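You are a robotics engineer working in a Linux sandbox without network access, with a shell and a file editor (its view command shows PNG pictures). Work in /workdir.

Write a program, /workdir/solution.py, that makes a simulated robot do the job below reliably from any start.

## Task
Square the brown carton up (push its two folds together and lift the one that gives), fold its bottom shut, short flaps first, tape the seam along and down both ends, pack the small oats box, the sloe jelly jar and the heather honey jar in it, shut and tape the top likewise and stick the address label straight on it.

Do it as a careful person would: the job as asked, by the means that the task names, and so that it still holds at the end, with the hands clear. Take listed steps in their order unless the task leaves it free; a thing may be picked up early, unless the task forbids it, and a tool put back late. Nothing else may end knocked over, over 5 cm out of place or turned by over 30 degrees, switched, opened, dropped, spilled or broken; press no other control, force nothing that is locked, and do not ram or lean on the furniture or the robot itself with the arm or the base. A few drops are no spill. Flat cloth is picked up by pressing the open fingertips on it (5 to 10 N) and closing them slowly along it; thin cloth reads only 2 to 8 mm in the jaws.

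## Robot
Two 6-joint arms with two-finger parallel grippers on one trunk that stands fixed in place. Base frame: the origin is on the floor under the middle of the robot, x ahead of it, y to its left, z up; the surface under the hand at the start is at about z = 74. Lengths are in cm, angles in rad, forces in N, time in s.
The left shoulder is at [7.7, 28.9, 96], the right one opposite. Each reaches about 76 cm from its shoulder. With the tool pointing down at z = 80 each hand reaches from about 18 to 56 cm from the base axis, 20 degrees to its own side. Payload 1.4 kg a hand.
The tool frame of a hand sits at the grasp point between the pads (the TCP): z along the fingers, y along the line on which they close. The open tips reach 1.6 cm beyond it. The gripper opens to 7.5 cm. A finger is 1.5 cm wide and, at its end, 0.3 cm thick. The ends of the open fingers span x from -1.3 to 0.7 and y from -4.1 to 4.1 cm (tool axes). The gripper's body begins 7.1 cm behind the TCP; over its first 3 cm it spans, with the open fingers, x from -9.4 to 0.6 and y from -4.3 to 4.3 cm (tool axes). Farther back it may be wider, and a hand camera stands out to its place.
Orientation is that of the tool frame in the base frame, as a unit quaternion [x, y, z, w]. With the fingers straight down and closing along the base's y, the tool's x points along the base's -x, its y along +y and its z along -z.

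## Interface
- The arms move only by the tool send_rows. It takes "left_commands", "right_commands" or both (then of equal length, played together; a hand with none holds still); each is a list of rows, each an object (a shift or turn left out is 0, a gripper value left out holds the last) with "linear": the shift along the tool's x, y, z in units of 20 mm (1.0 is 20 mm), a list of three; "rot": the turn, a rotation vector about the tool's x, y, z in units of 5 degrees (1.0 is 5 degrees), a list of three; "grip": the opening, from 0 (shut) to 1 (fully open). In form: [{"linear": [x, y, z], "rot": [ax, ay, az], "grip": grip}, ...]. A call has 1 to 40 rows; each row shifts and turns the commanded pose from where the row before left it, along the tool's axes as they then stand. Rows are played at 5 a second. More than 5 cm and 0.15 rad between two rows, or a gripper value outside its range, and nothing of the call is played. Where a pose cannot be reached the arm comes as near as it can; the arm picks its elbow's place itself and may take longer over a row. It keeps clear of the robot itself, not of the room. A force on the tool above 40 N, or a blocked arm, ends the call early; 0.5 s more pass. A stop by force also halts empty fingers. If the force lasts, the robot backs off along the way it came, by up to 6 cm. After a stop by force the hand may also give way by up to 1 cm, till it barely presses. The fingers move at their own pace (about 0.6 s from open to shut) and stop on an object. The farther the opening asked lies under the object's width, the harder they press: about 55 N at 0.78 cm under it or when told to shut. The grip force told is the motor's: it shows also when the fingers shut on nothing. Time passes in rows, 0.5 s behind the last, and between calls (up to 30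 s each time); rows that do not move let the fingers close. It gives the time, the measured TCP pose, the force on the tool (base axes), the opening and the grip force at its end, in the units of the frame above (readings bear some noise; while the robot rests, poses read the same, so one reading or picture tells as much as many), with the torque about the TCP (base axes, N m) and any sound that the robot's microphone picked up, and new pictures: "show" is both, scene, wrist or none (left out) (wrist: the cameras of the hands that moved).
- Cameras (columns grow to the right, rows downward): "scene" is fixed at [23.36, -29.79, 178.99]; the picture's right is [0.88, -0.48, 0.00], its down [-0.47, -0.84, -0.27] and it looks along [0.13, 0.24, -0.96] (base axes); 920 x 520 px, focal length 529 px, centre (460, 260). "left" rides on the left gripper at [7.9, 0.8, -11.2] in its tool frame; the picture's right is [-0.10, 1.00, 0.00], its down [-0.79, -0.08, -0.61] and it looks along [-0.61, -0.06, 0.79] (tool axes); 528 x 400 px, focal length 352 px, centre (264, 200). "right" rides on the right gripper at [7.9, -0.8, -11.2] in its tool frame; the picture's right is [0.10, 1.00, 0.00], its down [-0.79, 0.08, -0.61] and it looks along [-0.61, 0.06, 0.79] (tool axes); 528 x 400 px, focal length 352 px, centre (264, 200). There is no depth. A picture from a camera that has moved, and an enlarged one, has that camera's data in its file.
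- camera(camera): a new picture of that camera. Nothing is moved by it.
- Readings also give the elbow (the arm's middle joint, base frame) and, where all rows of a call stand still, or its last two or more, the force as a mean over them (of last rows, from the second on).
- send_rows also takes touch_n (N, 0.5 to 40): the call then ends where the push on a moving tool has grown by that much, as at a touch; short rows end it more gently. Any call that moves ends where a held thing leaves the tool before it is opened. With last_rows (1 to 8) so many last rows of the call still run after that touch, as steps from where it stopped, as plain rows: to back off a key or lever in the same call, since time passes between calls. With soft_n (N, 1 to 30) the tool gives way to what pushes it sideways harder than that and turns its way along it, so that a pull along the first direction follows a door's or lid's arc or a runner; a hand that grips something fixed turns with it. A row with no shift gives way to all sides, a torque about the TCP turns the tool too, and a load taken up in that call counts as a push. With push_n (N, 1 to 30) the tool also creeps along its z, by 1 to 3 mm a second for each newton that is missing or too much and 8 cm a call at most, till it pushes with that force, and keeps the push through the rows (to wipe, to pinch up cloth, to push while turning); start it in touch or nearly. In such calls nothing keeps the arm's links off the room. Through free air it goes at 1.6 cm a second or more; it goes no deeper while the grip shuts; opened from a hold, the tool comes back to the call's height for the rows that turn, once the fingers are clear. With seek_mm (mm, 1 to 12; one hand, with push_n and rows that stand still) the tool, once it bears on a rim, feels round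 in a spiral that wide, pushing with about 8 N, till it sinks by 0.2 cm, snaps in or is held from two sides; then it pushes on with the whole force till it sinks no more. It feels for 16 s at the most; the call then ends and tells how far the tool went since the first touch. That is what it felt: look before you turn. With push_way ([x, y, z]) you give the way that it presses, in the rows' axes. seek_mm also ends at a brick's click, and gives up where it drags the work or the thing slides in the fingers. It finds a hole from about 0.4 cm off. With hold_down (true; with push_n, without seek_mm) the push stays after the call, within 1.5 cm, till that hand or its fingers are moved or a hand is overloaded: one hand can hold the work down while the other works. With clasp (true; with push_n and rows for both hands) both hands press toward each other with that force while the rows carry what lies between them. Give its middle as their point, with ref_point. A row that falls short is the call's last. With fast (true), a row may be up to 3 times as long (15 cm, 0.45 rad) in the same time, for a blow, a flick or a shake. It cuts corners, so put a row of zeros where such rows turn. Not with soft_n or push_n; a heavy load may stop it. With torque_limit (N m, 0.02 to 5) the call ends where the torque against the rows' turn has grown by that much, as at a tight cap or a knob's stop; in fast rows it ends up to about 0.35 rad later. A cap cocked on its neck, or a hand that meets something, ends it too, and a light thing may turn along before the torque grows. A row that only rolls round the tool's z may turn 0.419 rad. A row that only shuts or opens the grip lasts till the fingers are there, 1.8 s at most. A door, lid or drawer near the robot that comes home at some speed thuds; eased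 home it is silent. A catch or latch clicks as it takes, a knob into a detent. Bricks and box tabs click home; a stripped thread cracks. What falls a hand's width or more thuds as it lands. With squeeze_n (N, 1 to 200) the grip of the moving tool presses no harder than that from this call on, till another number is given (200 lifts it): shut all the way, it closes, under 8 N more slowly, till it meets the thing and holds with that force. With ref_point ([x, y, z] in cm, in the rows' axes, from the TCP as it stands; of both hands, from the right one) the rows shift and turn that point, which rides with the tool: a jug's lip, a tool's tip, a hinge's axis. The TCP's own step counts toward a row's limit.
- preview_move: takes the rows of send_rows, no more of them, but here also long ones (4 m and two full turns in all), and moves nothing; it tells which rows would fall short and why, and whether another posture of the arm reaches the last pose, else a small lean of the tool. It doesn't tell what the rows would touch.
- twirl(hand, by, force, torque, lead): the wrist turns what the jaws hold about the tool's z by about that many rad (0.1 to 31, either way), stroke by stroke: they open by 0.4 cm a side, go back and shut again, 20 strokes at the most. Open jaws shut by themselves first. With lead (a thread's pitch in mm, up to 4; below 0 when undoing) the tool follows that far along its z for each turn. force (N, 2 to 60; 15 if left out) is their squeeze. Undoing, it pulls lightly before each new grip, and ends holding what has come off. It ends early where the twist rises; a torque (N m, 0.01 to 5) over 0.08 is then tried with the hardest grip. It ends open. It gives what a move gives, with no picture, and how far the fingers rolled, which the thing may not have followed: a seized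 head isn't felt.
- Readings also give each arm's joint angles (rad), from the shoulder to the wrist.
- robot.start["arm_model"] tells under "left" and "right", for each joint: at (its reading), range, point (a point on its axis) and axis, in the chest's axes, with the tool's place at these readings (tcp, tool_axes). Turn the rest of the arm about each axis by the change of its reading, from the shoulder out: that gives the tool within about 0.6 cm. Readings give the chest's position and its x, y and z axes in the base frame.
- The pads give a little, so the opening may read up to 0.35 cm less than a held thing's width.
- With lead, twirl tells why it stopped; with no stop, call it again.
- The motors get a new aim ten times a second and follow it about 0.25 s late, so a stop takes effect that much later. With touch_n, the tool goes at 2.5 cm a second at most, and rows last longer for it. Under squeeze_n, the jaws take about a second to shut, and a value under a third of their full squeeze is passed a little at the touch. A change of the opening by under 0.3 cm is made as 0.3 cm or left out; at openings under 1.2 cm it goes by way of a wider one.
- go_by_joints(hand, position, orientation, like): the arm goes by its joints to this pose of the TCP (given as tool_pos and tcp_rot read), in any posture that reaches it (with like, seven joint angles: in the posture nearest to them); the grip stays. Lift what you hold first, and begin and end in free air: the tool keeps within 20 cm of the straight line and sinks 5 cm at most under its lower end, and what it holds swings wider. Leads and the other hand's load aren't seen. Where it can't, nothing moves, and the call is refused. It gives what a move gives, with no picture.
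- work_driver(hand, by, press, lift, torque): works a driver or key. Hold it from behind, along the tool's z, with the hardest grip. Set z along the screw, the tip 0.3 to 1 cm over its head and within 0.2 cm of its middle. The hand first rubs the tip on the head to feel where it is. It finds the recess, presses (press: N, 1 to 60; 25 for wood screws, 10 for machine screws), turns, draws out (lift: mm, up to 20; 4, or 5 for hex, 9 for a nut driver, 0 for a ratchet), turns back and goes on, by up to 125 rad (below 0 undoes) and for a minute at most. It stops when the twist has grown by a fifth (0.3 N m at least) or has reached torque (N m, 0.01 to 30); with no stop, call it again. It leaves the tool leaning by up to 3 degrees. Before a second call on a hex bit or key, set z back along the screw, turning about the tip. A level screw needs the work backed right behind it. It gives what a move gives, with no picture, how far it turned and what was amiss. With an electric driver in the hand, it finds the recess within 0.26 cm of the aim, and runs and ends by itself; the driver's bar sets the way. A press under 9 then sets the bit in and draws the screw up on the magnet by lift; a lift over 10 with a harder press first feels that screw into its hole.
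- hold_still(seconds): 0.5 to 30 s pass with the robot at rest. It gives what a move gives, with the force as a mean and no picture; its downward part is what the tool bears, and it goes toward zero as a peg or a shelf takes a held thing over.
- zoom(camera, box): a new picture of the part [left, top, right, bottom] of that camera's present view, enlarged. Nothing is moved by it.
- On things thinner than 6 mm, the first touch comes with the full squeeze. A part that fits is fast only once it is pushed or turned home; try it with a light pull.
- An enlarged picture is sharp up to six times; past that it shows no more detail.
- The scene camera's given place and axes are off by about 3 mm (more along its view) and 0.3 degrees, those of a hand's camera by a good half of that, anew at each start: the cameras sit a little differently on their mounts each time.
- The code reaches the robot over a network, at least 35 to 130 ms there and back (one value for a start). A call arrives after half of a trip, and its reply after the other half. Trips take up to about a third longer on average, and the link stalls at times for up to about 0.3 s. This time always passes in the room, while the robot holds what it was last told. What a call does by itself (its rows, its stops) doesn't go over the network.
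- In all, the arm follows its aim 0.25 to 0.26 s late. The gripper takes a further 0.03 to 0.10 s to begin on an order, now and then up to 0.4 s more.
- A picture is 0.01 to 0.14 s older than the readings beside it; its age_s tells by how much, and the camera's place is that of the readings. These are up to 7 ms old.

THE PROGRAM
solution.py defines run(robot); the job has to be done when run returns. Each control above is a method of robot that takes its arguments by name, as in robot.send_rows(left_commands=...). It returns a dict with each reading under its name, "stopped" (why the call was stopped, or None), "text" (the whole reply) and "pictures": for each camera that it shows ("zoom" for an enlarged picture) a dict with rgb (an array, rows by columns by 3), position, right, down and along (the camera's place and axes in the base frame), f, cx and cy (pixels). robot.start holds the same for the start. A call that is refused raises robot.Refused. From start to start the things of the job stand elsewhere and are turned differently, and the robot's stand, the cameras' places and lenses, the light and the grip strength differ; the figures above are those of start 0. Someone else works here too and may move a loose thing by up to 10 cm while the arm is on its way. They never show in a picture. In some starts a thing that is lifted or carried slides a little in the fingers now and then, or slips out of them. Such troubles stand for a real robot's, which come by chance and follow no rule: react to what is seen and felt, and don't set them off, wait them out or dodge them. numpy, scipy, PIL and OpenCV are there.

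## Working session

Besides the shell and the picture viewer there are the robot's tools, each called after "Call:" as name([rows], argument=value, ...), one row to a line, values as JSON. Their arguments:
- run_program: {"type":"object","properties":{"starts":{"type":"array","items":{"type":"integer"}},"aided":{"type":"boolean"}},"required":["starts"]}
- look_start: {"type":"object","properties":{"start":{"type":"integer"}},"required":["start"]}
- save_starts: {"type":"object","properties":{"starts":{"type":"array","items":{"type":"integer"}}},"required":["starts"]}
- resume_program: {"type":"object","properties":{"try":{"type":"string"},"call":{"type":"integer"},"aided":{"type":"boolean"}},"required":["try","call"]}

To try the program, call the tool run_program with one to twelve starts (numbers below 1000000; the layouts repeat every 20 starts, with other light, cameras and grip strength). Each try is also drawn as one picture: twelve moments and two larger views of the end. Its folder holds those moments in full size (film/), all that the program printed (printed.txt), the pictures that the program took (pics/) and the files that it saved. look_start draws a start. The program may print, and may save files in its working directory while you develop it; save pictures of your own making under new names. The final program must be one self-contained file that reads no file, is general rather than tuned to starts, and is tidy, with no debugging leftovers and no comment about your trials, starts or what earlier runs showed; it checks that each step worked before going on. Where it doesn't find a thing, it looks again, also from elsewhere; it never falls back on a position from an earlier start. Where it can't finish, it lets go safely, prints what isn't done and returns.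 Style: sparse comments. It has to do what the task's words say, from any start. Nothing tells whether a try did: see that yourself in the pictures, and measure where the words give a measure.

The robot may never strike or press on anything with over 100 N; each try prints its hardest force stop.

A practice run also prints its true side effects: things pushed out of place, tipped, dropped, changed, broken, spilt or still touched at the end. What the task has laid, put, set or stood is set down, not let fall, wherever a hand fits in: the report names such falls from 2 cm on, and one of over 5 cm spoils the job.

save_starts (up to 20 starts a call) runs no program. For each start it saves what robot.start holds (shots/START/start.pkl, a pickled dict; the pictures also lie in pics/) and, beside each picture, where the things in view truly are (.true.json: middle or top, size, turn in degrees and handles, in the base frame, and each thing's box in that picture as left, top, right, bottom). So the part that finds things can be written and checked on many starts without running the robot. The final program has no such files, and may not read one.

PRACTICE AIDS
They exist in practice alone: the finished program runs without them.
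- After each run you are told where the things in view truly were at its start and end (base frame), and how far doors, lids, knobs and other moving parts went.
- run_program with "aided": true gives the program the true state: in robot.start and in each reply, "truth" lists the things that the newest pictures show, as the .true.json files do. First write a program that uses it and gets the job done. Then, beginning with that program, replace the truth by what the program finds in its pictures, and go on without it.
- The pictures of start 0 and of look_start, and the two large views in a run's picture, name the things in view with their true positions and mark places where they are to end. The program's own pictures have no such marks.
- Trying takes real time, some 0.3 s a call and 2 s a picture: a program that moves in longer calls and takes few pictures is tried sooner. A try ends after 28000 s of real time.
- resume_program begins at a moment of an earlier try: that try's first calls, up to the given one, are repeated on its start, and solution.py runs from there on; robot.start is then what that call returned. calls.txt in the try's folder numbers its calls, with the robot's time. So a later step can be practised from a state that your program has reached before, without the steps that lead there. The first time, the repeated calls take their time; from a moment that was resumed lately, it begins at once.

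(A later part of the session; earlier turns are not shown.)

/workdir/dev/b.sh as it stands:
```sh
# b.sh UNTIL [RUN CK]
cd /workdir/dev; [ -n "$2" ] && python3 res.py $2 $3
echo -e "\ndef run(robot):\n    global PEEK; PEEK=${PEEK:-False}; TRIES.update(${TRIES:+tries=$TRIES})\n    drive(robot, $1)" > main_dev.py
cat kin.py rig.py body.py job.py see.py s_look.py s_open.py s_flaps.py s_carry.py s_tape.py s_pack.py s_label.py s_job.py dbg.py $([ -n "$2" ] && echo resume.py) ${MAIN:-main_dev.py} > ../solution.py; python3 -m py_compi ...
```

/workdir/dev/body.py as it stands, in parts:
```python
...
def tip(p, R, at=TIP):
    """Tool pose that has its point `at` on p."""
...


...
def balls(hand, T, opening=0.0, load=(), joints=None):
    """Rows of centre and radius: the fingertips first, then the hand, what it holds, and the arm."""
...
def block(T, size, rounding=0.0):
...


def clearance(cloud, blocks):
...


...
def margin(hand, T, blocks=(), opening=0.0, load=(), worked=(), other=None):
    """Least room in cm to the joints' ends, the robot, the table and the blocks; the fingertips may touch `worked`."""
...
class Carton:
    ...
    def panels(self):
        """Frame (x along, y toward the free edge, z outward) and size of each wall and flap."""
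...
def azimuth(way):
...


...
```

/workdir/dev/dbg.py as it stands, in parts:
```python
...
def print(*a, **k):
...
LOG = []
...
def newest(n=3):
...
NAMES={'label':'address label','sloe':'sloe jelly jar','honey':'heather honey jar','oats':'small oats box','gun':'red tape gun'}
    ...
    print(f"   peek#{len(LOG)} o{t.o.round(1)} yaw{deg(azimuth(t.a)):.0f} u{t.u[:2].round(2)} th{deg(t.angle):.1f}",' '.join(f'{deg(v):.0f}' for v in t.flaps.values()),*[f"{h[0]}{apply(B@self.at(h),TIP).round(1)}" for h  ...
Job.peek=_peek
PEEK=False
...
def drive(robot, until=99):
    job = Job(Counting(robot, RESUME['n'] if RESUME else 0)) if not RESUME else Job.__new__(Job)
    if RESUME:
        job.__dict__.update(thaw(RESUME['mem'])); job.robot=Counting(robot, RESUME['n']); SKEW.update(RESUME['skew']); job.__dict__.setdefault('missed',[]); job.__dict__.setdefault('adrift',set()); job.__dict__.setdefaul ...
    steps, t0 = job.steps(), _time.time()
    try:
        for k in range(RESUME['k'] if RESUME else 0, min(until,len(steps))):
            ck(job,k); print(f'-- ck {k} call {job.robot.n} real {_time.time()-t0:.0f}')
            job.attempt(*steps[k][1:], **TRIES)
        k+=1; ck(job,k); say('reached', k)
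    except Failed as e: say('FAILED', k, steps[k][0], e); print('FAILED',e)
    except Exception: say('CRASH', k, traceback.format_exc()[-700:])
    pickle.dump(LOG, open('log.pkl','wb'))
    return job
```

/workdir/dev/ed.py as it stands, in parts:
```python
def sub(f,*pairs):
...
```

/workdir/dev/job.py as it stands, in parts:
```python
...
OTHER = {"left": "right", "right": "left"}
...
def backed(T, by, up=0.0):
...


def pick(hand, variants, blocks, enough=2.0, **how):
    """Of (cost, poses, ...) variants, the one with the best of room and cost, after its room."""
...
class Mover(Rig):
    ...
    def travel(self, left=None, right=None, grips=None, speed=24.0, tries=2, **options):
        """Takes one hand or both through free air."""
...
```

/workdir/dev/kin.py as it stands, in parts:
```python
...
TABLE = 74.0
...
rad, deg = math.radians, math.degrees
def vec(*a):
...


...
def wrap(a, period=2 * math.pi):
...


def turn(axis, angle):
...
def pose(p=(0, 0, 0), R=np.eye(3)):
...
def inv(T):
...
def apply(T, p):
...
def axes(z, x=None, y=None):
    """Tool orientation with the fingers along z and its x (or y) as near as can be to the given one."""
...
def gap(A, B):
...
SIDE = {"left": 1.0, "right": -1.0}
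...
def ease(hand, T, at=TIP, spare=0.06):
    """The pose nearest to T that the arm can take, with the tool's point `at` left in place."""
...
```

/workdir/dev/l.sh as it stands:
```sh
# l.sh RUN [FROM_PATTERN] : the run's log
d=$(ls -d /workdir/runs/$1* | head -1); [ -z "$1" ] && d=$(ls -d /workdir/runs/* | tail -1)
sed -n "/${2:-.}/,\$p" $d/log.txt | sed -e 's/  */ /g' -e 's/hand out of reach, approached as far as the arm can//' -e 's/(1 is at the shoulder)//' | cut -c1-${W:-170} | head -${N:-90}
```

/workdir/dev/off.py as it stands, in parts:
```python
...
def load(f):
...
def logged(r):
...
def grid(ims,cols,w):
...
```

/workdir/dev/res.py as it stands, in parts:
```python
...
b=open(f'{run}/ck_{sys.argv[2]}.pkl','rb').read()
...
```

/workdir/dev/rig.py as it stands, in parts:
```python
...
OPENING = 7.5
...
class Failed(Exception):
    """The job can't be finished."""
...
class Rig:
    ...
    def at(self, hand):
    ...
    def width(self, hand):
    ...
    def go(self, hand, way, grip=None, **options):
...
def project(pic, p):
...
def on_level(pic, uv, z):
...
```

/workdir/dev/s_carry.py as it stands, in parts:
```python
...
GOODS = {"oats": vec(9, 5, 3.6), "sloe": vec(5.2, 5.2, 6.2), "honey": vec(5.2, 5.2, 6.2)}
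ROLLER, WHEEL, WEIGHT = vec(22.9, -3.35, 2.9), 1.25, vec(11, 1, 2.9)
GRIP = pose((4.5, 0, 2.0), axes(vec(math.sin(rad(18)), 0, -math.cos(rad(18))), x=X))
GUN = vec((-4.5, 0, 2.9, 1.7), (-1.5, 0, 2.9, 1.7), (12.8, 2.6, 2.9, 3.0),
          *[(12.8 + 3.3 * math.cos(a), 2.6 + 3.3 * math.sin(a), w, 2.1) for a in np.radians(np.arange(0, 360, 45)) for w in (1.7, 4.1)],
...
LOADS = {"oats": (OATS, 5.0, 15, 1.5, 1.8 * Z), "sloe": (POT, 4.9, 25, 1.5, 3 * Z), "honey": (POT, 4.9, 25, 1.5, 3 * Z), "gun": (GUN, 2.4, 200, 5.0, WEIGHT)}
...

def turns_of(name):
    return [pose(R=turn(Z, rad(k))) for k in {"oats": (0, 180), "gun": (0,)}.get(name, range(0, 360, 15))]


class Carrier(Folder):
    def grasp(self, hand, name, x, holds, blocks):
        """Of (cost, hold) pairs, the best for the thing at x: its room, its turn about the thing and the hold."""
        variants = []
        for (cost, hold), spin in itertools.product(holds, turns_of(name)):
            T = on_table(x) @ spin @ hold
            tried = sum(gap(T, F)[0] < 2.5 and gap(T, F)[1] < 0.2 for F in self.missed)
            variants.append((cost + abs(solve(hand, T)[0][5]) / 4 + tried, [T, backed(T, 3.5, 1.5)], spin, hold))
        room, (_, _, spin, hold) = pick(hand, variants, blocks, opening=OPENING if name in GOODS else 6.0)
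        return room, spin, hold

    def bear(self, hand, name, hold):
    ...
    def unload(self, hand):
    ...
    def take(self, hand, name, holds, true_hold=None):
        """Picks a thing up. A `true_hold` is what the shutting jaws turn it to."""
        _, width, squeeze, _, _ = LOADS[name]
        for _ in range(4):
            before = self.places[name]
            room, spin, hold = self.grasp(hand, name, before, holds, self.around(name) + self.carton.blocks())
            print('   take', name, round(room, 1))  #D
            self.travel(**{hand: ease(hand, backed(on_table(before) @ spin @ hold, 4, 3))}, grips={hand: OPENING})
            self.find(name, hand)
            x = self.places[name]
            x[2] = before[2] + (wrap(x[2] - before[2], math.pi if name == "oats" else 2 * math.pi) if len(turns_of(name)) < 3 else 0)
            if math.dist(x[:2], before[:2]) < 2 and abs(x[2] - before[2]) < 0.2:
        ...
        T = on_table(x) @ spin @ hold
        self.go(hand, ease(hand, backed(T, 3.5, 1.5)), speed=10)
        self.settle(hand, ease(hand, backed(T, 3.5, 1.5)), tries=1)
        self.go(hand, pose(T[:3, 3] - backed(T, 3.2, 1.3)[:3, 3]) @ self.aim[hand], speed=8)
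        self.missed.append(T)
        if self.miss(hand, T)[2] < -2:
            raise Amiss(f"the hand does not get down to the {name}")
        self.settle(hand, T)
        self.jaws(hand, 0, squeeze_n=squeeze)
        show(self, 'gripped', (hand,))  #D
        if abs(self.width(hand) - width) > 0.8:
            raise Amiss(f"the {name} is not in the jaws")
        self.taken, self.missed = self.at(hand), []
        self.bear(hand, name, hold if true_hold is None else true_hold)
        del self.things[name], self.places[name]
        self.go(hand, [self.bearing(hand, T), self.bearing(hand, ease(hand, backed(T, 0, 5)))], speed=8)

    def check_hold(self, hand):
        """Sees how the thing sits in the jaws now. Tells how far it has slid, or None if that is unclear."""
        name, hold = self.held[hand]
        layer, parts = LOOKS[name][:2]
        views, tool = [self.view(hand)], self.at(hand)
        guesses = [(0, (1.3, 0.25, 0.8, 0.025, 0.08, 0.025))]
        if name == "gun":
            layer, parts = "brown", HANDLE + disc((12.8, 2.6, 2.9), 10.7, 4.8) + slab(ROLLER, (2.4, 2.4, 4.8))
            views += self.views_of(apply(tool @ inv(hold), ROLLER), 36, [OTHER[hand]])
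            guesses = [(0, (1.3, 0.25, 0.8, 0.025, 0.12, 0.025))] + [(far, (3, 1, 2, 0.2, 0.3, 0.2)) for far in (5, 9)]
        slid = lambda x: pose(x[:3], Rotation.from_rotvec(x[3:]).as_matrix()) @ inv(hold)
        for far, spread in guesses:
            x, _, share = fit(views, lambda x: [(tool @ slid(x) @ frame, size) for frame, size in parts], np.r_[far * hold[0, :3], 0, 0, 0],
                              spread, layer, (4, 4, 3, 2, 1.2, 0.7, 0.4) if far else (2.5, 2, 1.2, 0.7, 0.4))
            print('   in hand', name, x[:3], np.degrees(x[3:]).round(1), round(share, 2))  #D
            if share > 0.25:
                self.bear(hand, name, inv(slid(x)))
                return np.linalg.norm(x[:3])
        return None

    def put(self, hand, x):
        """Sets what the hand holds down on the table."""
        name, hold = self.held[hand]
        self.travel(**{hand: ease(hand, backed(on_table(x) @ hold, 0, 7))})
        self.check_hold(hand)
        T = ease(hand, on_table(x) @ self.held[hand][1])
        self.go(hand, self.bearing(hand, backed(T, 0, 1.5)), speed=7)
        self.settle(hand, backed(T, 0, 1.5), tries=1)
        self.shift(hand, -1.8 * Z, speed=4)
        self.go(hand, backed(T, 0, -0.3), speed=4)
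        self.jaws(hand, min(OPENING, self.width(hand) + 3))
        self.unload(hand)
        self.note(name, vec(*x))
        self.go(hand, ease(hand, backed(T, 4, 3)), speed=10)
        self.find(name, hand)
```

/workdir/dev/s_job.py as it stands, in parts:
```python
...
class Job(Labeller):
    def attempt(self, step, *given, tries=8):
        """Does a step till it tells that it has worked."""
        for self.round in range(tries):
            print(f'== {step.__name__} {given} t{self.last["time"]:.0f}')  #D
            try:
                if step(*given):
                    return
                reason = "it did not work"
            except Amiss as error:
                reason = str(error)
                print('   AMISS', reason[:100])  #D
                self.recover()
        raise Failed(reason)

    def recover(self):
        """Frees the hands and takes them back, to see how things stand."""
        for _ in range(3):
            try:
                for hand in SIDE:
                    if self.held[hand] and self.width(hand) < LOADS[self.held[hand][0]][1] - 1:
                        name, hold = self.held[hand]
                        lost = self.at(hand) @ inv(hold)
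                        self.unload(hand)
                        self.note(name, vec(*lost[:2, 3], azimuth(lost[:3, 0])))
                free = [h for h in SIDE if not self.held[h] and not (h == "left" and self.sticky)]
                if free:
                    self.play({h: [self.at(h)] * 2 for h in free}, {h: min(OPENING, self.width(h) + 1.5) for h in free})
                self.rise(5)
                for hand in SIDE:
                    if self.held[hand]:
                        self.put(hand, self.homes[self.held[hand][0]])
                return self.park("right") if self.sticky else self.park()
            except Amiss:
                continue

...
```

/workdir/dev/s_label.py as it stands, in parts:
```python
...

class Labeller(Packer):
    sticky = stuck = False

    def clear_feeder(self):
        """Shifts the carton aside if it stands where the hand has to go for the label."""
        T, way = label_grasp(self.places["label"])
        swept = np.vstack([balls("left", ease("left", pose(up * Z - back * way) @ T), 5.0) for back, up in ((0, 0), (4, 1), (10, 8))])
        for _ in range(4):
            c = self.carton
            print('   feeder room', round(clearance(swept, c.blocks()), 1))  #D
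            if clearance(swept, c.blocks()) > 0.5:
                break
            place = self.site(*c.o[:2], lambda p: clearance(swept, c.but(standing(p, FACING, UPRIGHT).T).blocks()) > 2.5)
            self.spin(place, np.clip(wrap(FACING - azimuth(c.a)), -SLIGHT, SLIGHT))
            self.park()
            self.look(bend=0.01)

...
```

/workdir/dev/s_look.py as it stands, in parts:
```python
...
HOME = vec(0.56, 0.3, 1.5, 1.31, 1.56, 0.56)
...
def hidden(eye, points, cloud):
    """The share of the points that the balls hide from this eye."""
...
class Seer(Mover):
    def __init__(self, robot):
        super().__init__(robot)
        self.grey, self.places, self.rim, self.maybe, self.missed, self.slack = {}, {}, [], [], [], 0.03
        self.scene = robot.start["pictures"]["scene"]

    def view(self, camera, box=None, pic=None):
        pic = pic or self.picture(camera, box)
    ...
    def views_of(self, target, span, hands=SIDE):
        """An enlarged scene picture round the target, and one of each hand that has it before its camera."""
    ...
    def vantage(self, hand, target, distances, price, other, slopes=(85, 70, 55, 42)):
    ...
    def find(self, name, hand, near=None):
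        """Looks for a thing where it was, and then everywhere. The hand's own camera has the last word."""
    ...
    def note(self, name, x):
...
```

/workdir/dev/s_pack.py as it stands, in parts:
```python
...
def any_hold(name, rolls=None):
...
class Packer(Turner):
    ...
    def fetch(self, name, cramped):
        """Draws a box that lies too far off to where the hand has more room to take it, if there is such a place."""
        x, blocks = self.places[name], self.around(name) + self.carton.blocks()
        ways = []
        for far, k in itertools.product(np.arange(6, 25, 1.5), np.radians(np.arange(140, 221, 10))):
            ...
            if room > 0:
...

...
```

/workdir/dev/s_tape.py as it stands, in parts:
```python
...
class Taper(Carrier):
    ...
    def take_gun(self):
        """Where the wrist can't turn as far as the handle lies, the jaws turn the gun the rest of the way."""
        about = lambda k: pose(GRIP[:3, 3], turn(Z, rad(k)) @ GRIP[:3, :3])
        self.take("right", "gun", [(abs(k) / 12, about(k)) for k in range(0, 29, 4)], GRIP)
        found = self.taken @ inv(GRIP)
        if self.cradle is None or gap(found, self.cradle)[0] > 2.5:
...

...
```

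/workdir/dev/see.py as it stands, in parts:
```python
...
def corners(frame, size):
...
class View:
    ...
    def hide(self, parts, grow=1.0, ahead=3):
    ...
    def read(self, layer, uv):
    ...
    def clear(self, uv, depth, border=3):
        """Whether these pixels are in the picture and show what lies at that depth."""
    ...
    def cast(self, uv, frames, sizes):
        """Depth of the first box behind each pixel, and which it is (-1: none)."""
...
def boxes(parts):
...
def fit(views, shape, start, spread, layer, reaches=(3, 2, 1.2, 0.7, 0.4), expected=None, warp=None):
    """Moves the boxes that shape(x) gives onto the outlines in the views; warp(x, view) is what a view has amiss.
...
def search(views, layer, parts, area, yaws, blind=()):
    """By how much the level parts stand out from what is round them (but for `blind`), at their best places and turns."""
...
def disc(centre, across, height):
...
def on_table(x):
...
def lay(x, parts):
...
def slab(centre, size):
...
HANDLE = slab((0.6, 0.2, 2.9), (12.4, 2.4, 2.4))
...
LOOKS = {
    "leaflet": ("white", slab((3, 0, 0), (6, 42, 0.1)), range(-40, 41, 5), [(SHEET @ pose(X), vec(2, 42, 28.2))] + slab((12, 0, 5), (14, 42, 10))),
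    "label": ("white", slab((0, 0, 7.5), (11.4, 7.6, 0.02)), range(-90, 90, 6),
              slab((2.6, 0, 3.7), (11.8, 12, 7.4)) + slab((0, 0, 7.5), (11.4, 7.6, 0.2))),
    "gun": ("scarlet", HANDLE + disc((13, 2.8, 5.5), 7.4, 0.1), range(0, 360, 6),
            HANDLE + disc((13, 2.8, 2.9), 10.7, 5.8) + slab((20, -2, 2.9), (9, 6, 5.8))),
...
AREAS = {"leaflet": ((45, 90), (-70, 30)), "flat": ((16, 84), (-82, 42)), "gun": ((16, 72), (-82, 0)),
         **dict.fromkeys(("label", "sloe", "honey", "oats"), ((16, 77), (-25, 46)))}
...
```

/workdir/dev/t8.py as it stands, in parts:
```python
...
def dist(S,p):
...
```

```bash
cd /workdir/dev; cat > t23.py <<'EOF'
exec(open('off.py').read())
for r,nm in (('148_start126','red tape gun'),('148_start138','red tape gun'),('143_start101','heather honey jar')):
    L=logged(r); print(r,len(L))
    for i,(f,l) in list(enumerate(L,1))[-22:]:
        t=[t for t in l['truth'] if t['name']==nm]
        if t: print(' ',i,l['cam'],round(l['last']['time']),np.round(t[0]['centre'],1),t[0]['yaw'],t[0]['tilt'],t[0].get('box'))
EOF
python3 t23.py; cat o3.py lint.py; tail -30 kin.py
```

```text
148_start126 108
  91 scene 304 [ 38.7 -50.3  76.9] 18.0 0 None
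  92 right 304 [ 38.7 -50.3  76.9] 18.0 0 None
  103 scene 344 [ 47.4 -55.2  76.7] 136.0 176 None
  104 left 344 [ 47.4 -55.2  76.7] 136.0 176 None
  105 right 344 [ 47.4 -55.2  76.7] 136.0 176 None
  106 scene 347 [ 47.4 -55.2  76.7] 136.0 176 None
  107 left 347 [ 47.4 -55.2  76.7] 136.0 176 None
  108 right 347 [ 47.4 -55.2  76.7] 136.0 176 None
148_start138 182
  161 scene 536 [ 50.2 -58.3  78.9] 123.0 90 None
  162 right 536 [ 50.2 -58.3  78.9] 123.0 90 None
  163 scene 538 [ 50.2 -58.3  78.9] 123.0 90 None
  164 right 538 [ 50.2 -58.3  78.9] 123.0 90 None
  171 scene 570 [ 49.7 -57.6  78.9] 119.0 90 None
  172 right 570 [ 49.7 -57.6  78.9] 119.0 90 None
  179 scene 594 [ 45.  -48.1  78.9] 118.0 90 None
  180 right 594 [ 45.  -48.1  78.9] 118.0 90 None
  181 scene 605 [ 45.  -48.1  78.9] 118.0 90 None
  182 right 605 [ 45.  -48.1  78.9] 118.0 90 None
143_start101 228
  207 left 612 [26.5  9.5 77.1] -51.0 0 None
  208 left 635 [26.5  9.5 77.1] -51.0 0 None
  209 scene 635 [26.5  9.5 77.1] -51.0 0 None
  210 left 635 [26.5  9.5 77.1] -51.0 0 None
  211 right 635 [26.5  9.5 77.1] -51.0 0 None
  212 scene 649 [26.5  9.5 77.1] -51.0 0 None
  213 left 649 [26.5  9.5 77.1] -51.0 0 None
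  214 left 672 [26.5  9.5 77.1] -51.0 0 None
  215 scene 672 [26.5  9.5 77.1] -51.0 0 None
  216 right 672 [26.5  9.5 77.1] -51.0 0 None
  217 scene 690 [26.5  9.5 77.1] -51.0 0 None
  218 left 690 [26.5  9.5 77.1] -51.0 0 None
  219 scene 722 [33.5 10.6 76.6] -89.0 90 None
  220 left 722 [33.5 10.6 76.6] -89.0 90 None
  221 scene 724 [33.5 10.6 76.6] -89.0 90 None
  222 left 724 [33.5 10.6 76.6] -89.0 90 None
  223 scene 725 [33.5 10.6 76.6] -89.0 90 None
  224 left 725 [33.5 10.6 76.6] -89.0 90 None
  225 right 725 [33.5 10.6 76.6] -89.0 90 None
  226 scene 727 [33.5 10.6 76.6] -89.0 90 None
  227 left 727 [33.5 10.6 76.6] -89.0 90 None
  228 right 727 [33.5 10.6 76.6] -89.0 90 None
exec(open('off.py').read())
r=sys.argv[1]; LG=logged(r)
ims=[np.array(Image.open(LG[int(i)-1][0]).convert('RGB')) for i in sys.argv[3:]]
ims=[im if im.shape[1]==528 else cv2.resize(im[:,116:804],(528,400),interpolation=cv2.INTER_AREA) if im.shape[1]==920 else cv2.resize(im,(528,400)) for im in ims]
grid(ims,int(sys.argv[2]),400)
import ast,sys,builtins,symtable
src=open(sys.argv[1]).read(); tree=ast.parse(src); top=symtable.symtable(src,'s','exec')
G={s.get_name() for s in top.get_symbols() if s.is_assigned() or s.is_imported() or s.is_namespace()}|set(dir(builtins))
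def walk(t):
    for s in t.get_symbols():
        if s.is_global() and s.is_referenced() and s.get_name() not in G: print('undefined',s.get_name(),'in',t.get_name(),t.get_lineno())
    for c in t.get_children(): walk(c)
walk(top)
def order(n,out):
    if isinstance(n,(ast.Lambda,ast.FunctionDef)): 
        if isinstance(n,ast.FunctionDef): out.append((n.name,1,n.lineno))
        return
    if isinstance(n,(ast.ListComp,ast.GeneratorExp,ast.DictComp,ast.SetComp)):
        sub=[]
        for g in n.generators: order(g.iter,sub); order(g.target,sub); [order(i,sub) for i in g.ifs]
        for f in ('elt','key','value'):
            if hasattr(n,f): order(getattr(n,f),sub)
        own={a for a,k,_ in sub if k}
        out+=[x for x in sub if x[0] not in own]; return
    if isinstance(n,ast.Name): out.append((n.id,isinstance(n.ctx,ast.Store),n.lineno)); return
    if isinstance(n,ast.Assign): order(n.value,out); [order(t,out) for t in n.targets]; return
    if isinstance(n,ast.NamedExpr): order(n.value,out); order(n.target,out); return
    if isinstance(n,ast.ExceptHandler) and n.name: out.append((n.name,1,n.lineno))
    for c in ast.iter_child_nodes(n): order(c,out)
methods={f.name for c in ast.walk(tree) if isinstance(c,ast.ClassDef) for f in c.body if isinstance(f,ast.FunctionDef)}
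attrs={n.attr for n in ast.walk(tree) if isinstance(n,ast.Attribute) and isinstance(n.ctx,ast.Store)}|methods|{'cradle','__dict__','gold','brown'}
for n in ast.walk(tree):
    if isinstance(n,ast.Attribute) and isinstance(n.value,ast.Name) and n.value.id=='self' and n.attr not in attrs: print('no attribute',n.attr,n.lineno)
for f in ast.walk(tree):
    if isinstance(f,ast.FunctionDef):
        out=[]; [order(s,out) for s in f.body]
        seen={a.arg for a in ast.walk(f.args) if isinstance(a,ast.arg)}|{x for g in ast.walk(f) if isinstance(g,(ast.Global,ast.Nonlocal)) for x in g.names}; stored={a for a,k,_ in out if k}
        for a,k,l in out:
            if k: seen.add(a)
            elif a in stored and a not in seen: print('used before set',a,f.name,l); seen.add(a)
        if len(sys.argv)>2:
            loads={n.id for n in ast.walk(f) if isinstance(n,ast.Name) and isinstance(n.ctx,ast.Load)}
            for a in (stored|{a.arg for a in f.args.args})-loads-{'_','self'}: print('unused',a,f.name)
if len(sys.argv)>2:
    used={n.id for n in ast.walk(tree) if isinstance(n,ast.Name) and isinstance(n.ctx,ast.Load)}|{n.attr for n in ast.walk(tree) if isinstance(n,ast.Attribute) and isinstance(n.ctx,ast.Load)}
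    print('never used:',sorted((G-set(dir(builtins))|attrs)-used))
    reach = math.hypot(r, h)
    inner = math.acos(max(-1, min(1, (reach ** 2 - UPPER ** 2 - FORE ** 2) / (2 * UPPER * FORE))))
    q1 = wrap(math.atan2(r, h) - 1) + 1 - math.atan2(FORE * math.sin(inner), UPPER + FORE * math.cos(inner))
    x0 = np.cross(side, d)
    q = vec(-s * a, q1, inner + BEND, pitch - q1 - inner - BEND, math.atan2(z @ d, -s * (z @ side)),
            math.atan2(-s * (x @ np.cross(z, x0)), x @ x0)) - skew[:6]
    room = min((q - LOW).min(), (HIGH - q).min(), (UPPER + FORE - 0.5 - reach) / 10)
    return q, room


def as_read(hand, T):
    return chain(hand, solve(hand, T)[0], AS_READ)[0]


def as_true(hand, T):
    return chain(hand, solve(hand, T, AS_READ)[0])[0]


def ease(hand, T, at=TIP, spare=0.06):
    """The pose nearest to T that the arm can take, with the tool's point `at` left in place."""
    q, room = solve(hand, T)
    if room >= spare:
        return T
    low, high = LOW + spare, HIGH - spare
    low[2] = 0.62

    def miss(q):
        A = chain(hand, q)[0]
        return np.r_[apply(A, at) - apply(T, at), 0.5 * rotvec(A[:3, :3].T @ T[:3, :3])]
    return chain(hand, least_squares(miss, np.clip(q, low + 1e-3, high - 1e-3), bounds=(low, high)).x)[0]
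```

```bash
cd /workdir/dev; cat > t24.py <<'EOF'
exec(open('off.py').read())
ims=[]
for r,idx,nm in (('148_start126',(103,105,108,92),'red tape gun'),('148_start138',(179,180,182,172),'red tape gun'),('143_start101',(219,220,222,224),'heather honey jar')):
    L=logged(r)
    for i in idx:
        f,l=L[i-1]; p=load(f); t=[t for t in l['truth'] if t['name']==nm][0]
        uv=project(p,t['centre']); d=(t['centre']-p['position'])@p['along']; h=p['f']*(20 if 'gun' in nm else 9)/d
        M=np.array([[150/h,0,150-uv[0]*150/h],[0,150/h,150-uv[1]*150/h]])
        ims.append(cv2.warpAffine(p['rgb'],M,(300,300)))
grid(ims,4,300)
EOF
python3 t24.py
```

```text
(no output)
```

View /workdir/pics/z.jpg

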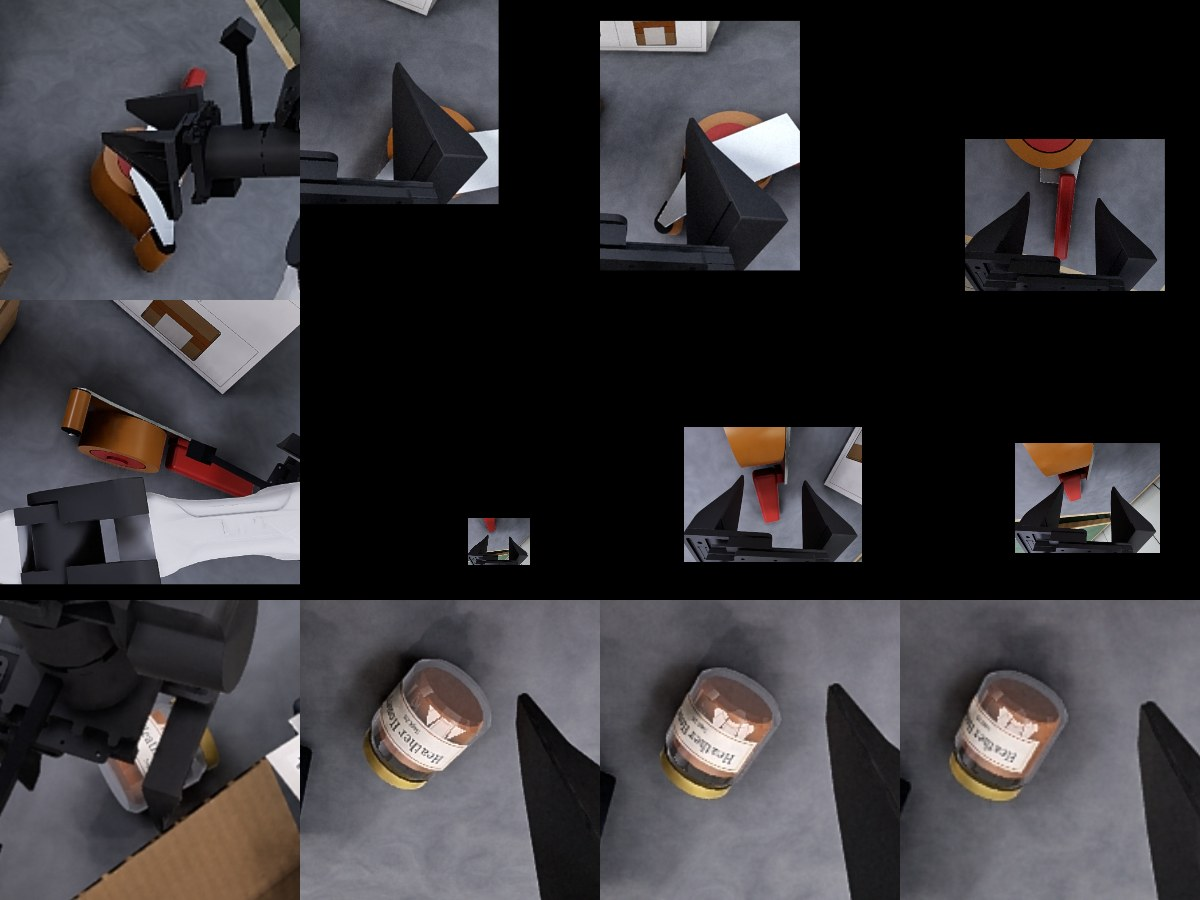

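```bash
cd /workdir/dev; mkdir -p bak22 && cp *.py *.sh bak22/; cat ed.py; grep -n "class Labeller" s_label.py; cat > s_lost.py <<'EOF'


# ---------------------------------------------------------------- things that have fallen

# A thing's solid parts, the layer that shows them, and those parts that bear its own colour.
GLASS, LID = disc((0, 0, 2.5), 4.8, 4.6), disc((0, 0, 5.7), 4.6, 1.0)
SOLIDS = {"gun": (HANDLE + ROLL + slab(ROLLER, (2.4, 2.4, 4.8)) + [(pose((18, -1.2, 0.1), turn(Z, -0.45)), vec(11, 2.6, 0.2))], "rim",
                  HANDLE + disc((12.8, 2.6, 5.3), 7.4, 0.1)),
          "sloe": (GLASS + LID, "rim", LID), "honey": (GLASS + LID, "rim", LID), "oats": (LOOKS["oats"][1], "packet", [])}
# How it may lie: the roll and pitch, how many handlings that is from right, and how far off that roll it may be let go.
RESTS = {"gun": ((0, 0, 0, 36), (-90, -20, 1, 12), (90, -7, 1, 12), (180, 0, 2, 0)), "oats": ((0, 0, 0, 24), (90, 0, 1, 0), (0, 90, 1, 0)),
         **dict.fromkeys(("sloe", "honey"), ((0, 0, 0, 0), (0, 90, 1, 0), (0, 180, 2, 0)))}


def rested(name, roll, pitch):
    """The thing turned so, with its lowest point at height zero."""
    R = turn(Y, rad(pitch)) @ turn(X, rad(roll))
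    return pose(-min((corners(*part) @ R[2]).min() for part in SOLIDS[name][0]) * Z * any((roll, pitch)), R)


def moved(T, parts):
    return [(T @ frame, size) for frame, size in parts]


def likeness(views, name, T):
    """How much of what the views show there is what the thing would show in this pose."""
    parts, layer, marks = SOLIDS[name]
    middle, reach = apply(T, LOADS[name][4]), 22 if name == "gun" else 8
    frames, sizes = boxes(moved(T, [(frame, size + 0.05) for frame, size in marks] + parts))
    both, either = np.zeros((2, 2))
    for view in views:
        grid = vec(*itertools.product(np.linspace(-reach, reach, 60), repeat=2))
        uv = project(view.pic, middle + grid @ [view.pic["right"], view.pic["down"]])
        depth, box = view.cast(uv, frames, sizes)
        known = view.clear(uv, np.where(box < 0, (on_level(view.pic, uv, TABLE) - view.eye) @ view.pic["along"], depth))
        shown = vec(view.read(layer, uv), view.read(LOOKS[name][0], uv))
        wanted = vec(box >= 0, (box >= 0) & (box < (len(marks) or 99)))
        both, either = both + np.minimum(shown, wanted) @ known, either + np.maximum(shown, wanted) @ known
    return ((both + (0, 10)) / (either + 20)).mean()


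def lie_of(views, name, area):
    """The likeness, the rest and the place on the table that suit the views best."""
    parts, layer, _ = SOLIDS[name]
    found = [(0, None, None)]
    for rest in RESTS[name]:
        lain = moved(rested(name, *rest[:2]), parts)
        upright = name in ("sloe", "honey") and rest[1] != 90
        for yaws in [[0]] if upright else np.arange(0, 360, 10).reshape(4, -1):
            for score, x in search(views, layer, lain, area, yaws):
                if score > 0.2:
                    x = fit(views, lambda x: lay(x, lain), x, (3, 3, 1e-3 if upright else 0.3), layer, (3, 2, 1.2, 0.7))[0]
                    found.append((likeness(views, name, on_table(x) @ rested(name, *rest[:2])), rest, x))
    lie_of.all = sorted(found[1:], key=lambda f: -f[0])  #D
    return max(found, key=lambda f: f[0])


def all_holds(name):
    """The tool's poses all round the thing's handle or middle."""
    middles = [(u, 0.2, 2.9) for u in (3.5, 1.5)] if name == "gun" else [GOODS[name] / 2 * Z]
    for middle, closing, around, side in itertools.product(middles, (Y, Z) if name in ("gun", "oats") else (Y,), range(0, 360, 15), (1, -1)):
        way = turn(closing, rad(around)) @ X
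        yield tip(middle, axes(way, x=side * np.cross(closing, way)), vec(-0.4, 0, 0.7))


class Retriever(Packer):
    def locate(self, name, hand):
        """Looks from ever more sides for a fallen thing, near where it fell and then everywhere."""
        target, views, eyes = self.lost[name], [], []
        for k in range(5):
            price = lambda T, q: (4 * hidden(self.scene["position"], target[None], balls(hand, T)) + 0.25 * np.linalg.norm(q - HOME)
                                  - min((math.dist(T[:3, 3], eye) for eye in eyes), default=0) / 15)
            self.travel(**{hand: self.vantage(hand, target, (45,) if name == "gun" or k > 1 else (32,), price, self.cloud(OTHER[hand]))}, grips={hand: OPENING})
            eyes.append(self.at(hand)[:3, 3])
            fresh = self.views_of(target, 55, [hand]) if k < 2 else [self.view(camera) for camera in ("scene", *SIDE)]
            for view in fresh:
                view.hide([part for other, x in self.places.items() for part in lay(x, LOOKS[other][3])] + list(self.carton.panels().values()), 0.7)
            views += fresh
            like, rest, x = lie_of(views, name, [(c - 20, c + 20) for c in target[:2]] if k < 2 else AREAS["flat"])
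            self.report_lie(name, k)  #D
            if like > 0.4:
                target = apply(on_table(x) @ rested(name, *rest[:2]), LOADS[name][4])
            if like > 0.6 and k:
                self.lost[name] = target
                return rest, x
        raise Failed(f"the fallen {name} was not found")

    def set_downs(self, name, rest, x):
        """Poses near its home in which to let the thing go so that it lies better, with their costs."""
        cloud, _, _, _, centre = LOADS[name]
        home, blocks, found = self.homes[name], self.around() + self.carton.blocks(), []
        for roll, pitch, rank, slack in RESTS[name]:
            if rank != max(0, rest[2] - 1):
                continue
            for off, dip, yaw, *aside in itertools.product(range(-slack, slack + 1, 12), (0, 10, 20)[:3 if name == "gun" else 1], range(0, 360, 15), (0, 6), (0, -5, 5)):
                T = pose(R=turn(Z, rad(yaw))) @ rested(name, roll + off, pitch + dip)
                T = pose(apply(on_table(home), centre * (1, 1, 0)) + (*aside, 0) - apply(T, centre) * (1, 1, 0)) @ T
                points = np.column_stack([apply(T, cloud[:, :3]), cloud[:, 3]])
                askew = abs(wrap(rad(yaw) - home[2])) * (name == "gun") / (8 if rest[2] else 1)
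                if points[:, 0].min() > self.edge + 2 and clearance(points, blocks) > 2:
                    found.append((abs(off) / 40 + dip / 25 + np.abs(aside).sum() / 30 + askew, T))
        return found

    def set_right(self, name, hand, rest, x):
        """Takes the thing as it lies, and lets it go a step nearer to how it should."""
        parts, layer, _ = SOLIDS[name]
        base, blocks = rested(name, *rest[:2]), self.around() + self.carton.blocks()
        downs, plans = self.set_downs(name, rest, x), []
        for hold, spin in itertools.product(all_holds(name), turns_of(name)[::2] if name in ("sloe", "honey") and rest[1] != 90 else [np.eye(4)]):
            T = on_table(x) @ spin @ base @ hold
            bulk = [block(*part) for part in moved(T @ inv(hold), ROLL * (name == "gun"))]
            room = min(margin(hand, F, blocks + bulk, opening=width_in(name, hold) + 2.5) for F in (T, backed(T, 3.5, 1.5))) if T[2, 2] < -0.3 else -9
            if room > 0:
                variants = [(cost, [down @ hold, backed(down @ hold, 5, 2)], down) for cost, down in downs if (down @ hold)[2, 2] < 0.1]
                there, (cost, _, down) = pick(hand, variants, blocks, 1.2, opening=width_in(name, hold) + 2.5) if variants else (-9, (0, 0, 0))
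                tried = sum(gap(T, F)[0] < 2.5 and gap(T, F)[1] < 0.2 for F in self.missed)
                plans.append((2 * min(room, there) - cost - tried, spin @ base, hold, down))
        if not plans or max(plan[0] for plan in plans) < -9:
            raise Failed(f"the fallen {name} can't be taken")
        worth, base, hold, down = max(plans, key=lambda plan: plan[0])
        print('   set right', name, rest, len(plans), round(worth, 1), 'hold', hold[:3, 2].round(2), hold[:3, 0].round(1), 'down', down[:3, 3].round(1), down[2, :3].round(2), round(deg(azimuth(down[:3, 0]))), 'tool z', (down @ hold)[:3, 2].round(2))  #D
        self.things[name] = [block(*part) for part in lay(x, moved(base, parts))]
        self.travel(**{hand: ease(hand, backed(on_table(x) @ base @ hold, 5, 3))})
        finer, _, share = fit([self.view(hand)], lambda x: lay(x, moved(base, parts)), x, (0.7, 0.7, 0.05), layer, (1.2, 0.7, 0.4))
        print('   finer', finer - x, round(share, 2))  #D
        self.grip(hand, name, on_table(finer if share > 0.4 else x) @ base @ hold, hold)
        self.travel(**{hand: ease(hand, backed(down @ hold, 0, 6))})
        self.lower(hand, down)
        self.lost[name] = apply(down, LOADS[name][4])

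    def retrieve(self, name):
        """Brings a thing that has slipped from the jaws back to where it was taken."""
        hand, holds = ("right", GUN_HOLDS) if name == "gun" else ("left", any_hold(name))
        for _ in range(6):
            self.things.pop(name, None)
            rest, x = self.locate(name, hand)
            near = math.dist(x[:2], self.homes[name][:2]) < 3 and (name != "gun" or abs(wrap(x[2] - self.homes[name][2])) < 0.15)
            if not rest[2] and (near or self.grasp(hand, name, x, holds, self.around() + self.carton.blocks())[0] > 0):
                self.note(name, x)
                if not near:
                    self.take(hand, name, holds, GRIP if name == "gun" else None)
                    self.put(hand, self.homes[name])
                return self.lost.pop(name)
            self.set_right(name, hand, rest, x)
        raise Failed(f"the fallen {name} could not be set right")
EOF
cat > p1.py <<'EOF'
from ed import *
sub('s_carry.py',
('''GRIP = pose((4.5, 0, 2.0), axes(vec(math.sin(rad(18)), 0, -math.cos(rad(18))), x=X))
''','''ROLL = disc((12.8, 2.6, 2.9), 10.7, 4.8)
GRIP = pose((4.5, 0, 2.0), axes(vec(math.sin(rad(18)), 0, -math.cos(rad(18))), x=X))
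# Where the wrist can't turn as far as the handle lies, the jaws turn the gun the rest of the way.
GUN_HOLDS = [(k / 12, pose(GRIP[:3, 3], turn(Z, rad(k)) @ GRIP[:3, :3])) for k in range(0, 29, 4)]
'''),
('''def turns_of(name):''','''def width_in(name, hold):
    return GOODS[name][np.abs(hold[:3, 1]).argmax()] if name == "oats" else LOADS[name][1]


def turns_of(name):'''),
('''        _, width, squeeze, _, _ = LOADS[name]
        for _ in range(4):''','''        for _ in range(4):'''),
('''        T = on_table(x) @ spin @ hold
        self.go(hand, ease(hand, backed(T, 3.5, 1.5)), speed=10)''','''        if name not in self.lost:
            self.homes[name] = x
        self.grip(hand, name, on_table(x) @ spin @ hold, hold if true_hold is None else true_hold)

    def grip(self, hand, name, T, hold):
        self.go(hand, ease(hand, backed(T, 3.5, 1.5)), speed=10)'''),
('squeeze_n=squeeze)','squeeze_n=LOADS[name][2])'),
('abs(self.width(hand) - width) > 0.8','abs(self.width(hand) - width_in(name, hold)) > 0.8'),
('''        self.bear(hand, name, hold if true_hold is None else true_hold)
        del self.things[name], self.places[name]
''','''        self.bear(hand, name, hold)
        self.things.pop(name), self.places.pop(name, None)
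'''),
('HANDLE + disc((12.8, 2.6, 2.9), 10.7, 4.8) + slab','HANDLE + ROLL + slab'),
('''        T = ease(hand, on_table(x) @ self.held[hand][1])
        self.go(hand, self.bearing''','''        self.lower(hand, on_table(x))
        self.note(name, vec(*x))
        self.find(name, hand)

    def lower(self, hand, place):
        T = ease(hand, place @ self.held[hand][1])
        self.go(hand, self.bearing'''),
('''        self.note(name, vec(*x))
        self.go(hand, ease(hand, backed(T, 4, 3)), speed=10)
        self.find(name, hand)
''','''        self.go(hand, [ease(hand, backed(T, 4, -3 * T[2, 2]))], speed=10)
'''))
sub('s_tape.py',('''        """Where the wrist can't turn as far as the handle lies, the jaws turn the gun the rest of the way."""
        about = lambda k: pose(GRIP[:3, 3], turn(Z, rad(k)) @ GRIP[:3, :3])
        self.take("right", "gun", [(abs(k) / 12, about(k)) for k in range(0, 29, 4)], GRIP)
''','''        self.take("right", "gun", GUN_HOLDS, GRIP)
'''))
sub('s_label.py',('class Labeller(Packer)','class Labeller(Retriever)'))
sub('s_job.py',('''            try:
                if step(*given):''','''            try:
                for name in list(self.lost):
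                    self.retrieve(name)
                if step(*given):'''),
('''                    if self.held[hand] and self.width(hand) < LOADS[self.held[hand][0]][1] - 1:
                        name, hold = self.held[hand]
                        lost = self.at(hand) @ inv(hold)
                        self.unload(hand)
                        self.note(name, vec(*lost[:2, 3], azimuth(lost[:3, 0])))
''','''                    if self.held[hand] and (self.width(hand) < width_in(*self.held[hand]) - 1 or self.held[hand][0] in self.lost):
                        name, hold = self.held[hand]
                        self.lost[name] = vec(*apply(self.at(hand) @ inv(hold), LOADS[name][4])[:2], TABLE + 3)
                        self.things[name] = [block(pose(self.lost[name]), (30, 30, 14) if name == "gun" else (14, 14, 8))]
                        self.unload(hand)
'''))
sub('s_look.py',('''        self.scene = robot''','''        self.scene, self.lost = robot'''),('''["pictures"]["scene"]

    def view''','''["pictures"]["scene"], {}

    def view'''))
sub('dbg.py',("job.__dict__.setdefault('creased',False);","job.__dict__.setdefault('creased',False); job.__dict__.setdefault('lost',{});"),
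("Job.peek=_peek",'''def _lie(self, name, k):
    s=f"   lie#{len(LOG)} k{k} "+' | '.join(f"{l:.2f} {r[:2]} {x[:2].round(1)} {deg(x[2]):.0f}" for l,r,x in [a for i,a in enumerate(lie_of.all) if all(b[1]!=a[1] for b in lie_of.all[:i])][:3])
    for t in newest():
        if t['name']==NAMES[name]: s+=f" TRUE {np.round((t.get('handles') or [t['centre']])[0],1)} yaw{t['yaw']} tilt{t['tilt']}"
    print(s)
Job.report_lie=_lie
Job.peek=_peek'''))
sub('b.sh',('s_pack.py','s_pack.py s_lost.py')); sub('off.py',('s_pack','s_pack s_lost'))
EOF
python3 p1.py; ./b.sh 7 148_start126 6
```

```text
def sub(f,*pairs):
    s=open('/workdir/dev/'+f).read()
    for a,b in pairs:
        if a not in s: print('MISSING',f,a[:90]); continue
        s=s.replace(a,b)
    open('/workdir/dev/'+f,'w').write(s)
def cut(f,a,b,new):
    s=open('/workdir/dev/'+f).read()
    if a not in s or (b and b not in s[s.index(a)+1:]): return print('MISSING cut',f,a[:90])
    i=s.index(a); j=s.index(b,i+1) if b else len(s)
    open('/workdir/dev/'+f,'w').write(s[:i]+new+s[j:])
17:class Labeller(Packer):
148_start126 call 176
built
```

```bash
cd /workdir/dev; cat > p1.py <<'EOF'
from ed import *
sub('s_job.py',(''' and (self.width(hand) < width_in(*self.held[hand]) - 1 or self.held[hand][0] in self.lost):''',''' and self.width(hand) < width_in(*self.held[hand]) - 1:'''),
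('''                    if self.held[hand]:
                        self.put(hand, self.homes[self.held[hand][0]])''','''                    if self.held[hand] and self.due is not None:
                        self.let_go(hand)
                    elif self.held[hand]:
                        self.put(hand, self.homes[self.held[hand][0]])'''),
('''                        self.unload(hand)
''','''                        self.unload(hand)
                        self.due = None
'''))
sub('s_lost.py',('''        self.travel(**{hand: ease(hand, backed(down @ hold, 0, 6))})
        self.lower(hand, down)
        self.lost[name] = apply(down, LOADS[name][4])
''','''        self.let_go(hand)

    def let_go(self, hand):
        name, hold = self.held[hand]
        self.travel(**{hand: ease(hand, backed(self.due @ hold, 0, 6))})
        self.lower(hand, self.due)
        self.lost[name], self.due = apply(self.due, LOADS[name][4]), None
'''),
('''        self.grip(hand, name, on_table(finer''','''        self.due = down
        self.grip(hand, name, on_table(finer'''),
('''class Retriever(Packer):
''','''class Retriever(Packer):
    due = None

'''),
('''            self.things.pop(name, None)
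            rest, x = self.locate(name, hand)
''','''            rest, x = self.locate(name, hand)
            self.things[name], self.due = [block(*part) for part in lay(x, moved(rested(name, *rest[:2]), SOLIDS[name][0]))], None
'''),
('''        self.things[name] = [block(*part) for part in lay(x, moved(base, parts))]
''',''),
('self.around() + self.carton.blocks()','self.around(name) + self.carton.blocks()'),
('''        self.lost[name], self.due = apply(self.due, LOADS[name][4]), None
''','''        self.lose(name, self.due)

    def lose(self, name, T):
        self.lost[name], self.due = vec(*apply(T, LOADS[name][4])[:2], TABLE + 3), None
        self.things[name] = [block(pose(self.lost[name], turn(Z, azimuth(T[:3, 0]))), (32, 14, 16) if name == "gun" else (10, 10, 8))]
'''))
sub('s_job.py',('''                        self.lost[name] = vec(*apply(self.at(hand) @ inv(hold), LOADS[name][4])[:2], TABLE + 3)
                        self.things[name] = [block(pose(self.lost[name]), (30, 30, 14) if name == "gun" else (14, 14, 8))]
                        self.unload(hand)
                        self.due = None
''','''                        self.lose(name, self.at(hand) @ inv(hold))
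                        self.unload(hand)
'''))
EOF
python3 p1.py; ./b.sh 7 148_start126 6
```

```text
148_start126 call 176
built
```

Call:
resume_program(try="148_start126", call=176, aided=true)

```text
start 126: the program ran to its end; ended at 379 s after 62 calls; force stops 0; side effects: none; picture: runs/149_start126/film.png
truly, at the start (base frame, cm): brown carton middle [29.2, -5.2, 74.2], turned -91.0 degrees; small oats box middle [39.5, 27.8, 75.8], turned 75.0 degrees; brown carton inside top [24.8, -5.1, 81.8], turned -91.0 degrees; sloe jelly jar middle [32.4, 11.3, 77.1], turned 141.0 degrees; heather honey jar middle [23.5, 15.5, 77.1], turned -40.0 degrees; address label middle [55.0, 18.5, 81.5], turned -126.0 degrees; brown carton left wall middle [29.3, -1.7, 74.8], turned to 2.0 degrees (shut 90.0, open 0.0); brown carton left bottom flap middle [20.8, -1.6, 74.8], turned to 0.0 degrees (shut 90.0, open 0.0); brown carton front bottom flap middle [20.4, -5.1, 74.2], turned to 0.0 degrees (shut 90.0, open 0.0); brown carton back wall middle [29.1, -20.2, 75.1], turned to 178.0 degrees (shut 90.0, open 0.0); brown carton left top flap middle [37.8, -1.8, 74.8], turned to 0.0 degrees (shut 90.0, open 0.0); brown carton front top flap middle [38.1, -5.3, 74.2], turned to 0.0 degrees (shut 90.0, open 0.0); brown carton back bottom flap middle [20.2, -20.1, 75.1], turned to 0.0 degrees (shut 90.0, open 0.0); brown carton back top flap middle [38.0, -20.3, 75.1], turned to 0.0 degrees (shut 90.0, open 0.0); label feeder middle [57.1, 16.9, 77.7], turned -126.0 degrees
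truly, at the end (base frame, cm): brown carton middle [31.7, -13.9, 86.6], turned -78.0 degrees; brown carton inside top [39.3, -12.3, 91.1], turned -78.0 degrees; sloe jelly jar middle [28.4, 25.1, 77.1], turned 151.0 degrees; heather honey jar middle [23.5, 15.5, 77.1], turned -40.0 degrees; address label middle [55.0, 18.5, 81.5], turned -126.0 degrees; brown carton right wall middle [41.6, -23.6, 86.6], turned to 87.4 degrees (shut 90.0, open 0.0); brown carton right bottom flap middle [41.0, -19.8, 91.4], turned to 89.6 degrees (shut 90.0, open 0.0); red tape gun middle [44.9, -36.7, 82.7], turned 71.0 degrees; brown carton front bottom flap middle [34.7, -13.2, 94.0], turned to 53.2 degrees (shut 90.0, open 0.0); brown carton left bottom flap middle [37.7, -5.4, 91.3], turned to 90.0 degrees (shut 90.0, open 0.0); brown carton right top flap middle [41.5, -23.5, 78.2], turned to 1.5 degrees (shut 90.0, open 0.0); brown carton left wall middle [37.1, -1.7, 86.6], turned to 87.4 degrees (shut 90.0, open 0.0); brown carton back bottom flap middle [43.9, -12.0, 94.0], turned to 53.3 degrees (shut 90.0, open 0.0); brown carton back wall middle [46.9, -11.4, 86.6], turned to 92.6 degrees (shut 90.0, open 0.0); brown carton front top flap middle [31.8, -13.8, 77.8], turned to 1.0 degrees (shut 90.0, open 0.0); brown carton left top flap middle [37.1, -1.7, 78.2], turned to -0.0 degrees (shut 90.0, open 0.0)
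truly, parts that move: brown carton left wall turns from 90 (shut) to 0 (open) degrees: 2 at the start, 2 to 135 on the way, 87.4 at the end; brown carton left bottom flap turns from 90 (shut) to 0 (open) degrees: 0 at the start, -0.8 to 171.1 on the way, 90 at the end; brown carton front bottom flap turns from 90 (shut) to 0 (open) degrees: 0 at the start, -0.4 to 90.3 on the way, 53.2 at the end; brown carton back wall turns from 90 (shut) to 0 (open) degrees: 178 at the start, 45 to 178 on the way, 92.6 at the end; brown carton left top flap turns from 90 (shut) to 0 (open) degrees: 0 at the start, 0 to 0 on the way, -0 at the end; brown carton front top flap turns from 90 (shut) to 0 (open) degrees: 0 at the start, 0 to 8.8 on the way, 1 at the end; brown carton back bottom flap turns from 90 (shut) to 0 (open) degrees: 0 at the start, -5.7 to 90.3 on the way, 53.3 at the end; brown carton back top flap turns from 90 (shut) to 0 (open) degrees: 0 at the start, -2.3 to 3 on the way, 1.7 at the end
FAILED 6 fold and tape the bottom's long flaps the fallen gun was not found
```

```bash
cd /workdir/dev; N=30 W=230 ./l.sh 149 AMISS; python3 - <<'EOF'
exec(open('off.py').read())
print(len(logged(149)))
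EOF
```

```text
 AMISS stopped in row 28 (right hand): the held thing left the tool; the commanded pose is now the measured
== shut_long () t324
 lie#7 k0 0.41 (0, 0) [ 56.1 -45.9] 122 | 0.36 (-90, -20) [ 43.7 -48.2] 73 | 0.34 (180, 0) [ 48.1 -23.5] 278 TRUE [ 43.3 -41.4 90.8] yaw71.0 tilt90
 lie#9 k1 0.36 (-90, -20) [ 50.7 -47. ] 102 | 0.32 (0, 0) [ 49.8 -49.1] 91 | 0.28 (180, 0) [ 48. -23.2] 278 TRUE [ 43.3 -41.4 90.8] yaw71.0 tilt90
 lie#12 k2 0.32 (0, 0) [ 48.2 -47.9] 94 | 0.27 (-90, -20) [ 50.6 -46.6] 104 | 0.24 (180, 0) [ 36. -73.6] 180 TRUE [ 43.3 -41.4 90.8] yaw71.0 tilt90
 lie#15 k3 0.36 (0, 0) [ 48.2 -48.1] 94 | 0.31 (-90, -20) [ 50.6 -47.2] 102 | 0.27 (180, 0) [ 48. -49.7] 107 TRUE [ 43.3 -41.4 90.8] yaw71.0 tilt90
 lie#18 k4 0.33 (0, 0) [ 48.2 -48.2] 94 | 0.29 (-90, -20) [ 50.6 -47.2] 102 | 0.25 (180, 0) [ 48.1 -49.7] 107 TRUE [ 43.3 -41.4 90.8] yaw71.0 tilt90
FAILED the fallen gun was not found
18
```

```bash
cd /workdir/dev; python3 o3.py 149 3 6 7 8 9 15 18
```

```text
(no output)
```

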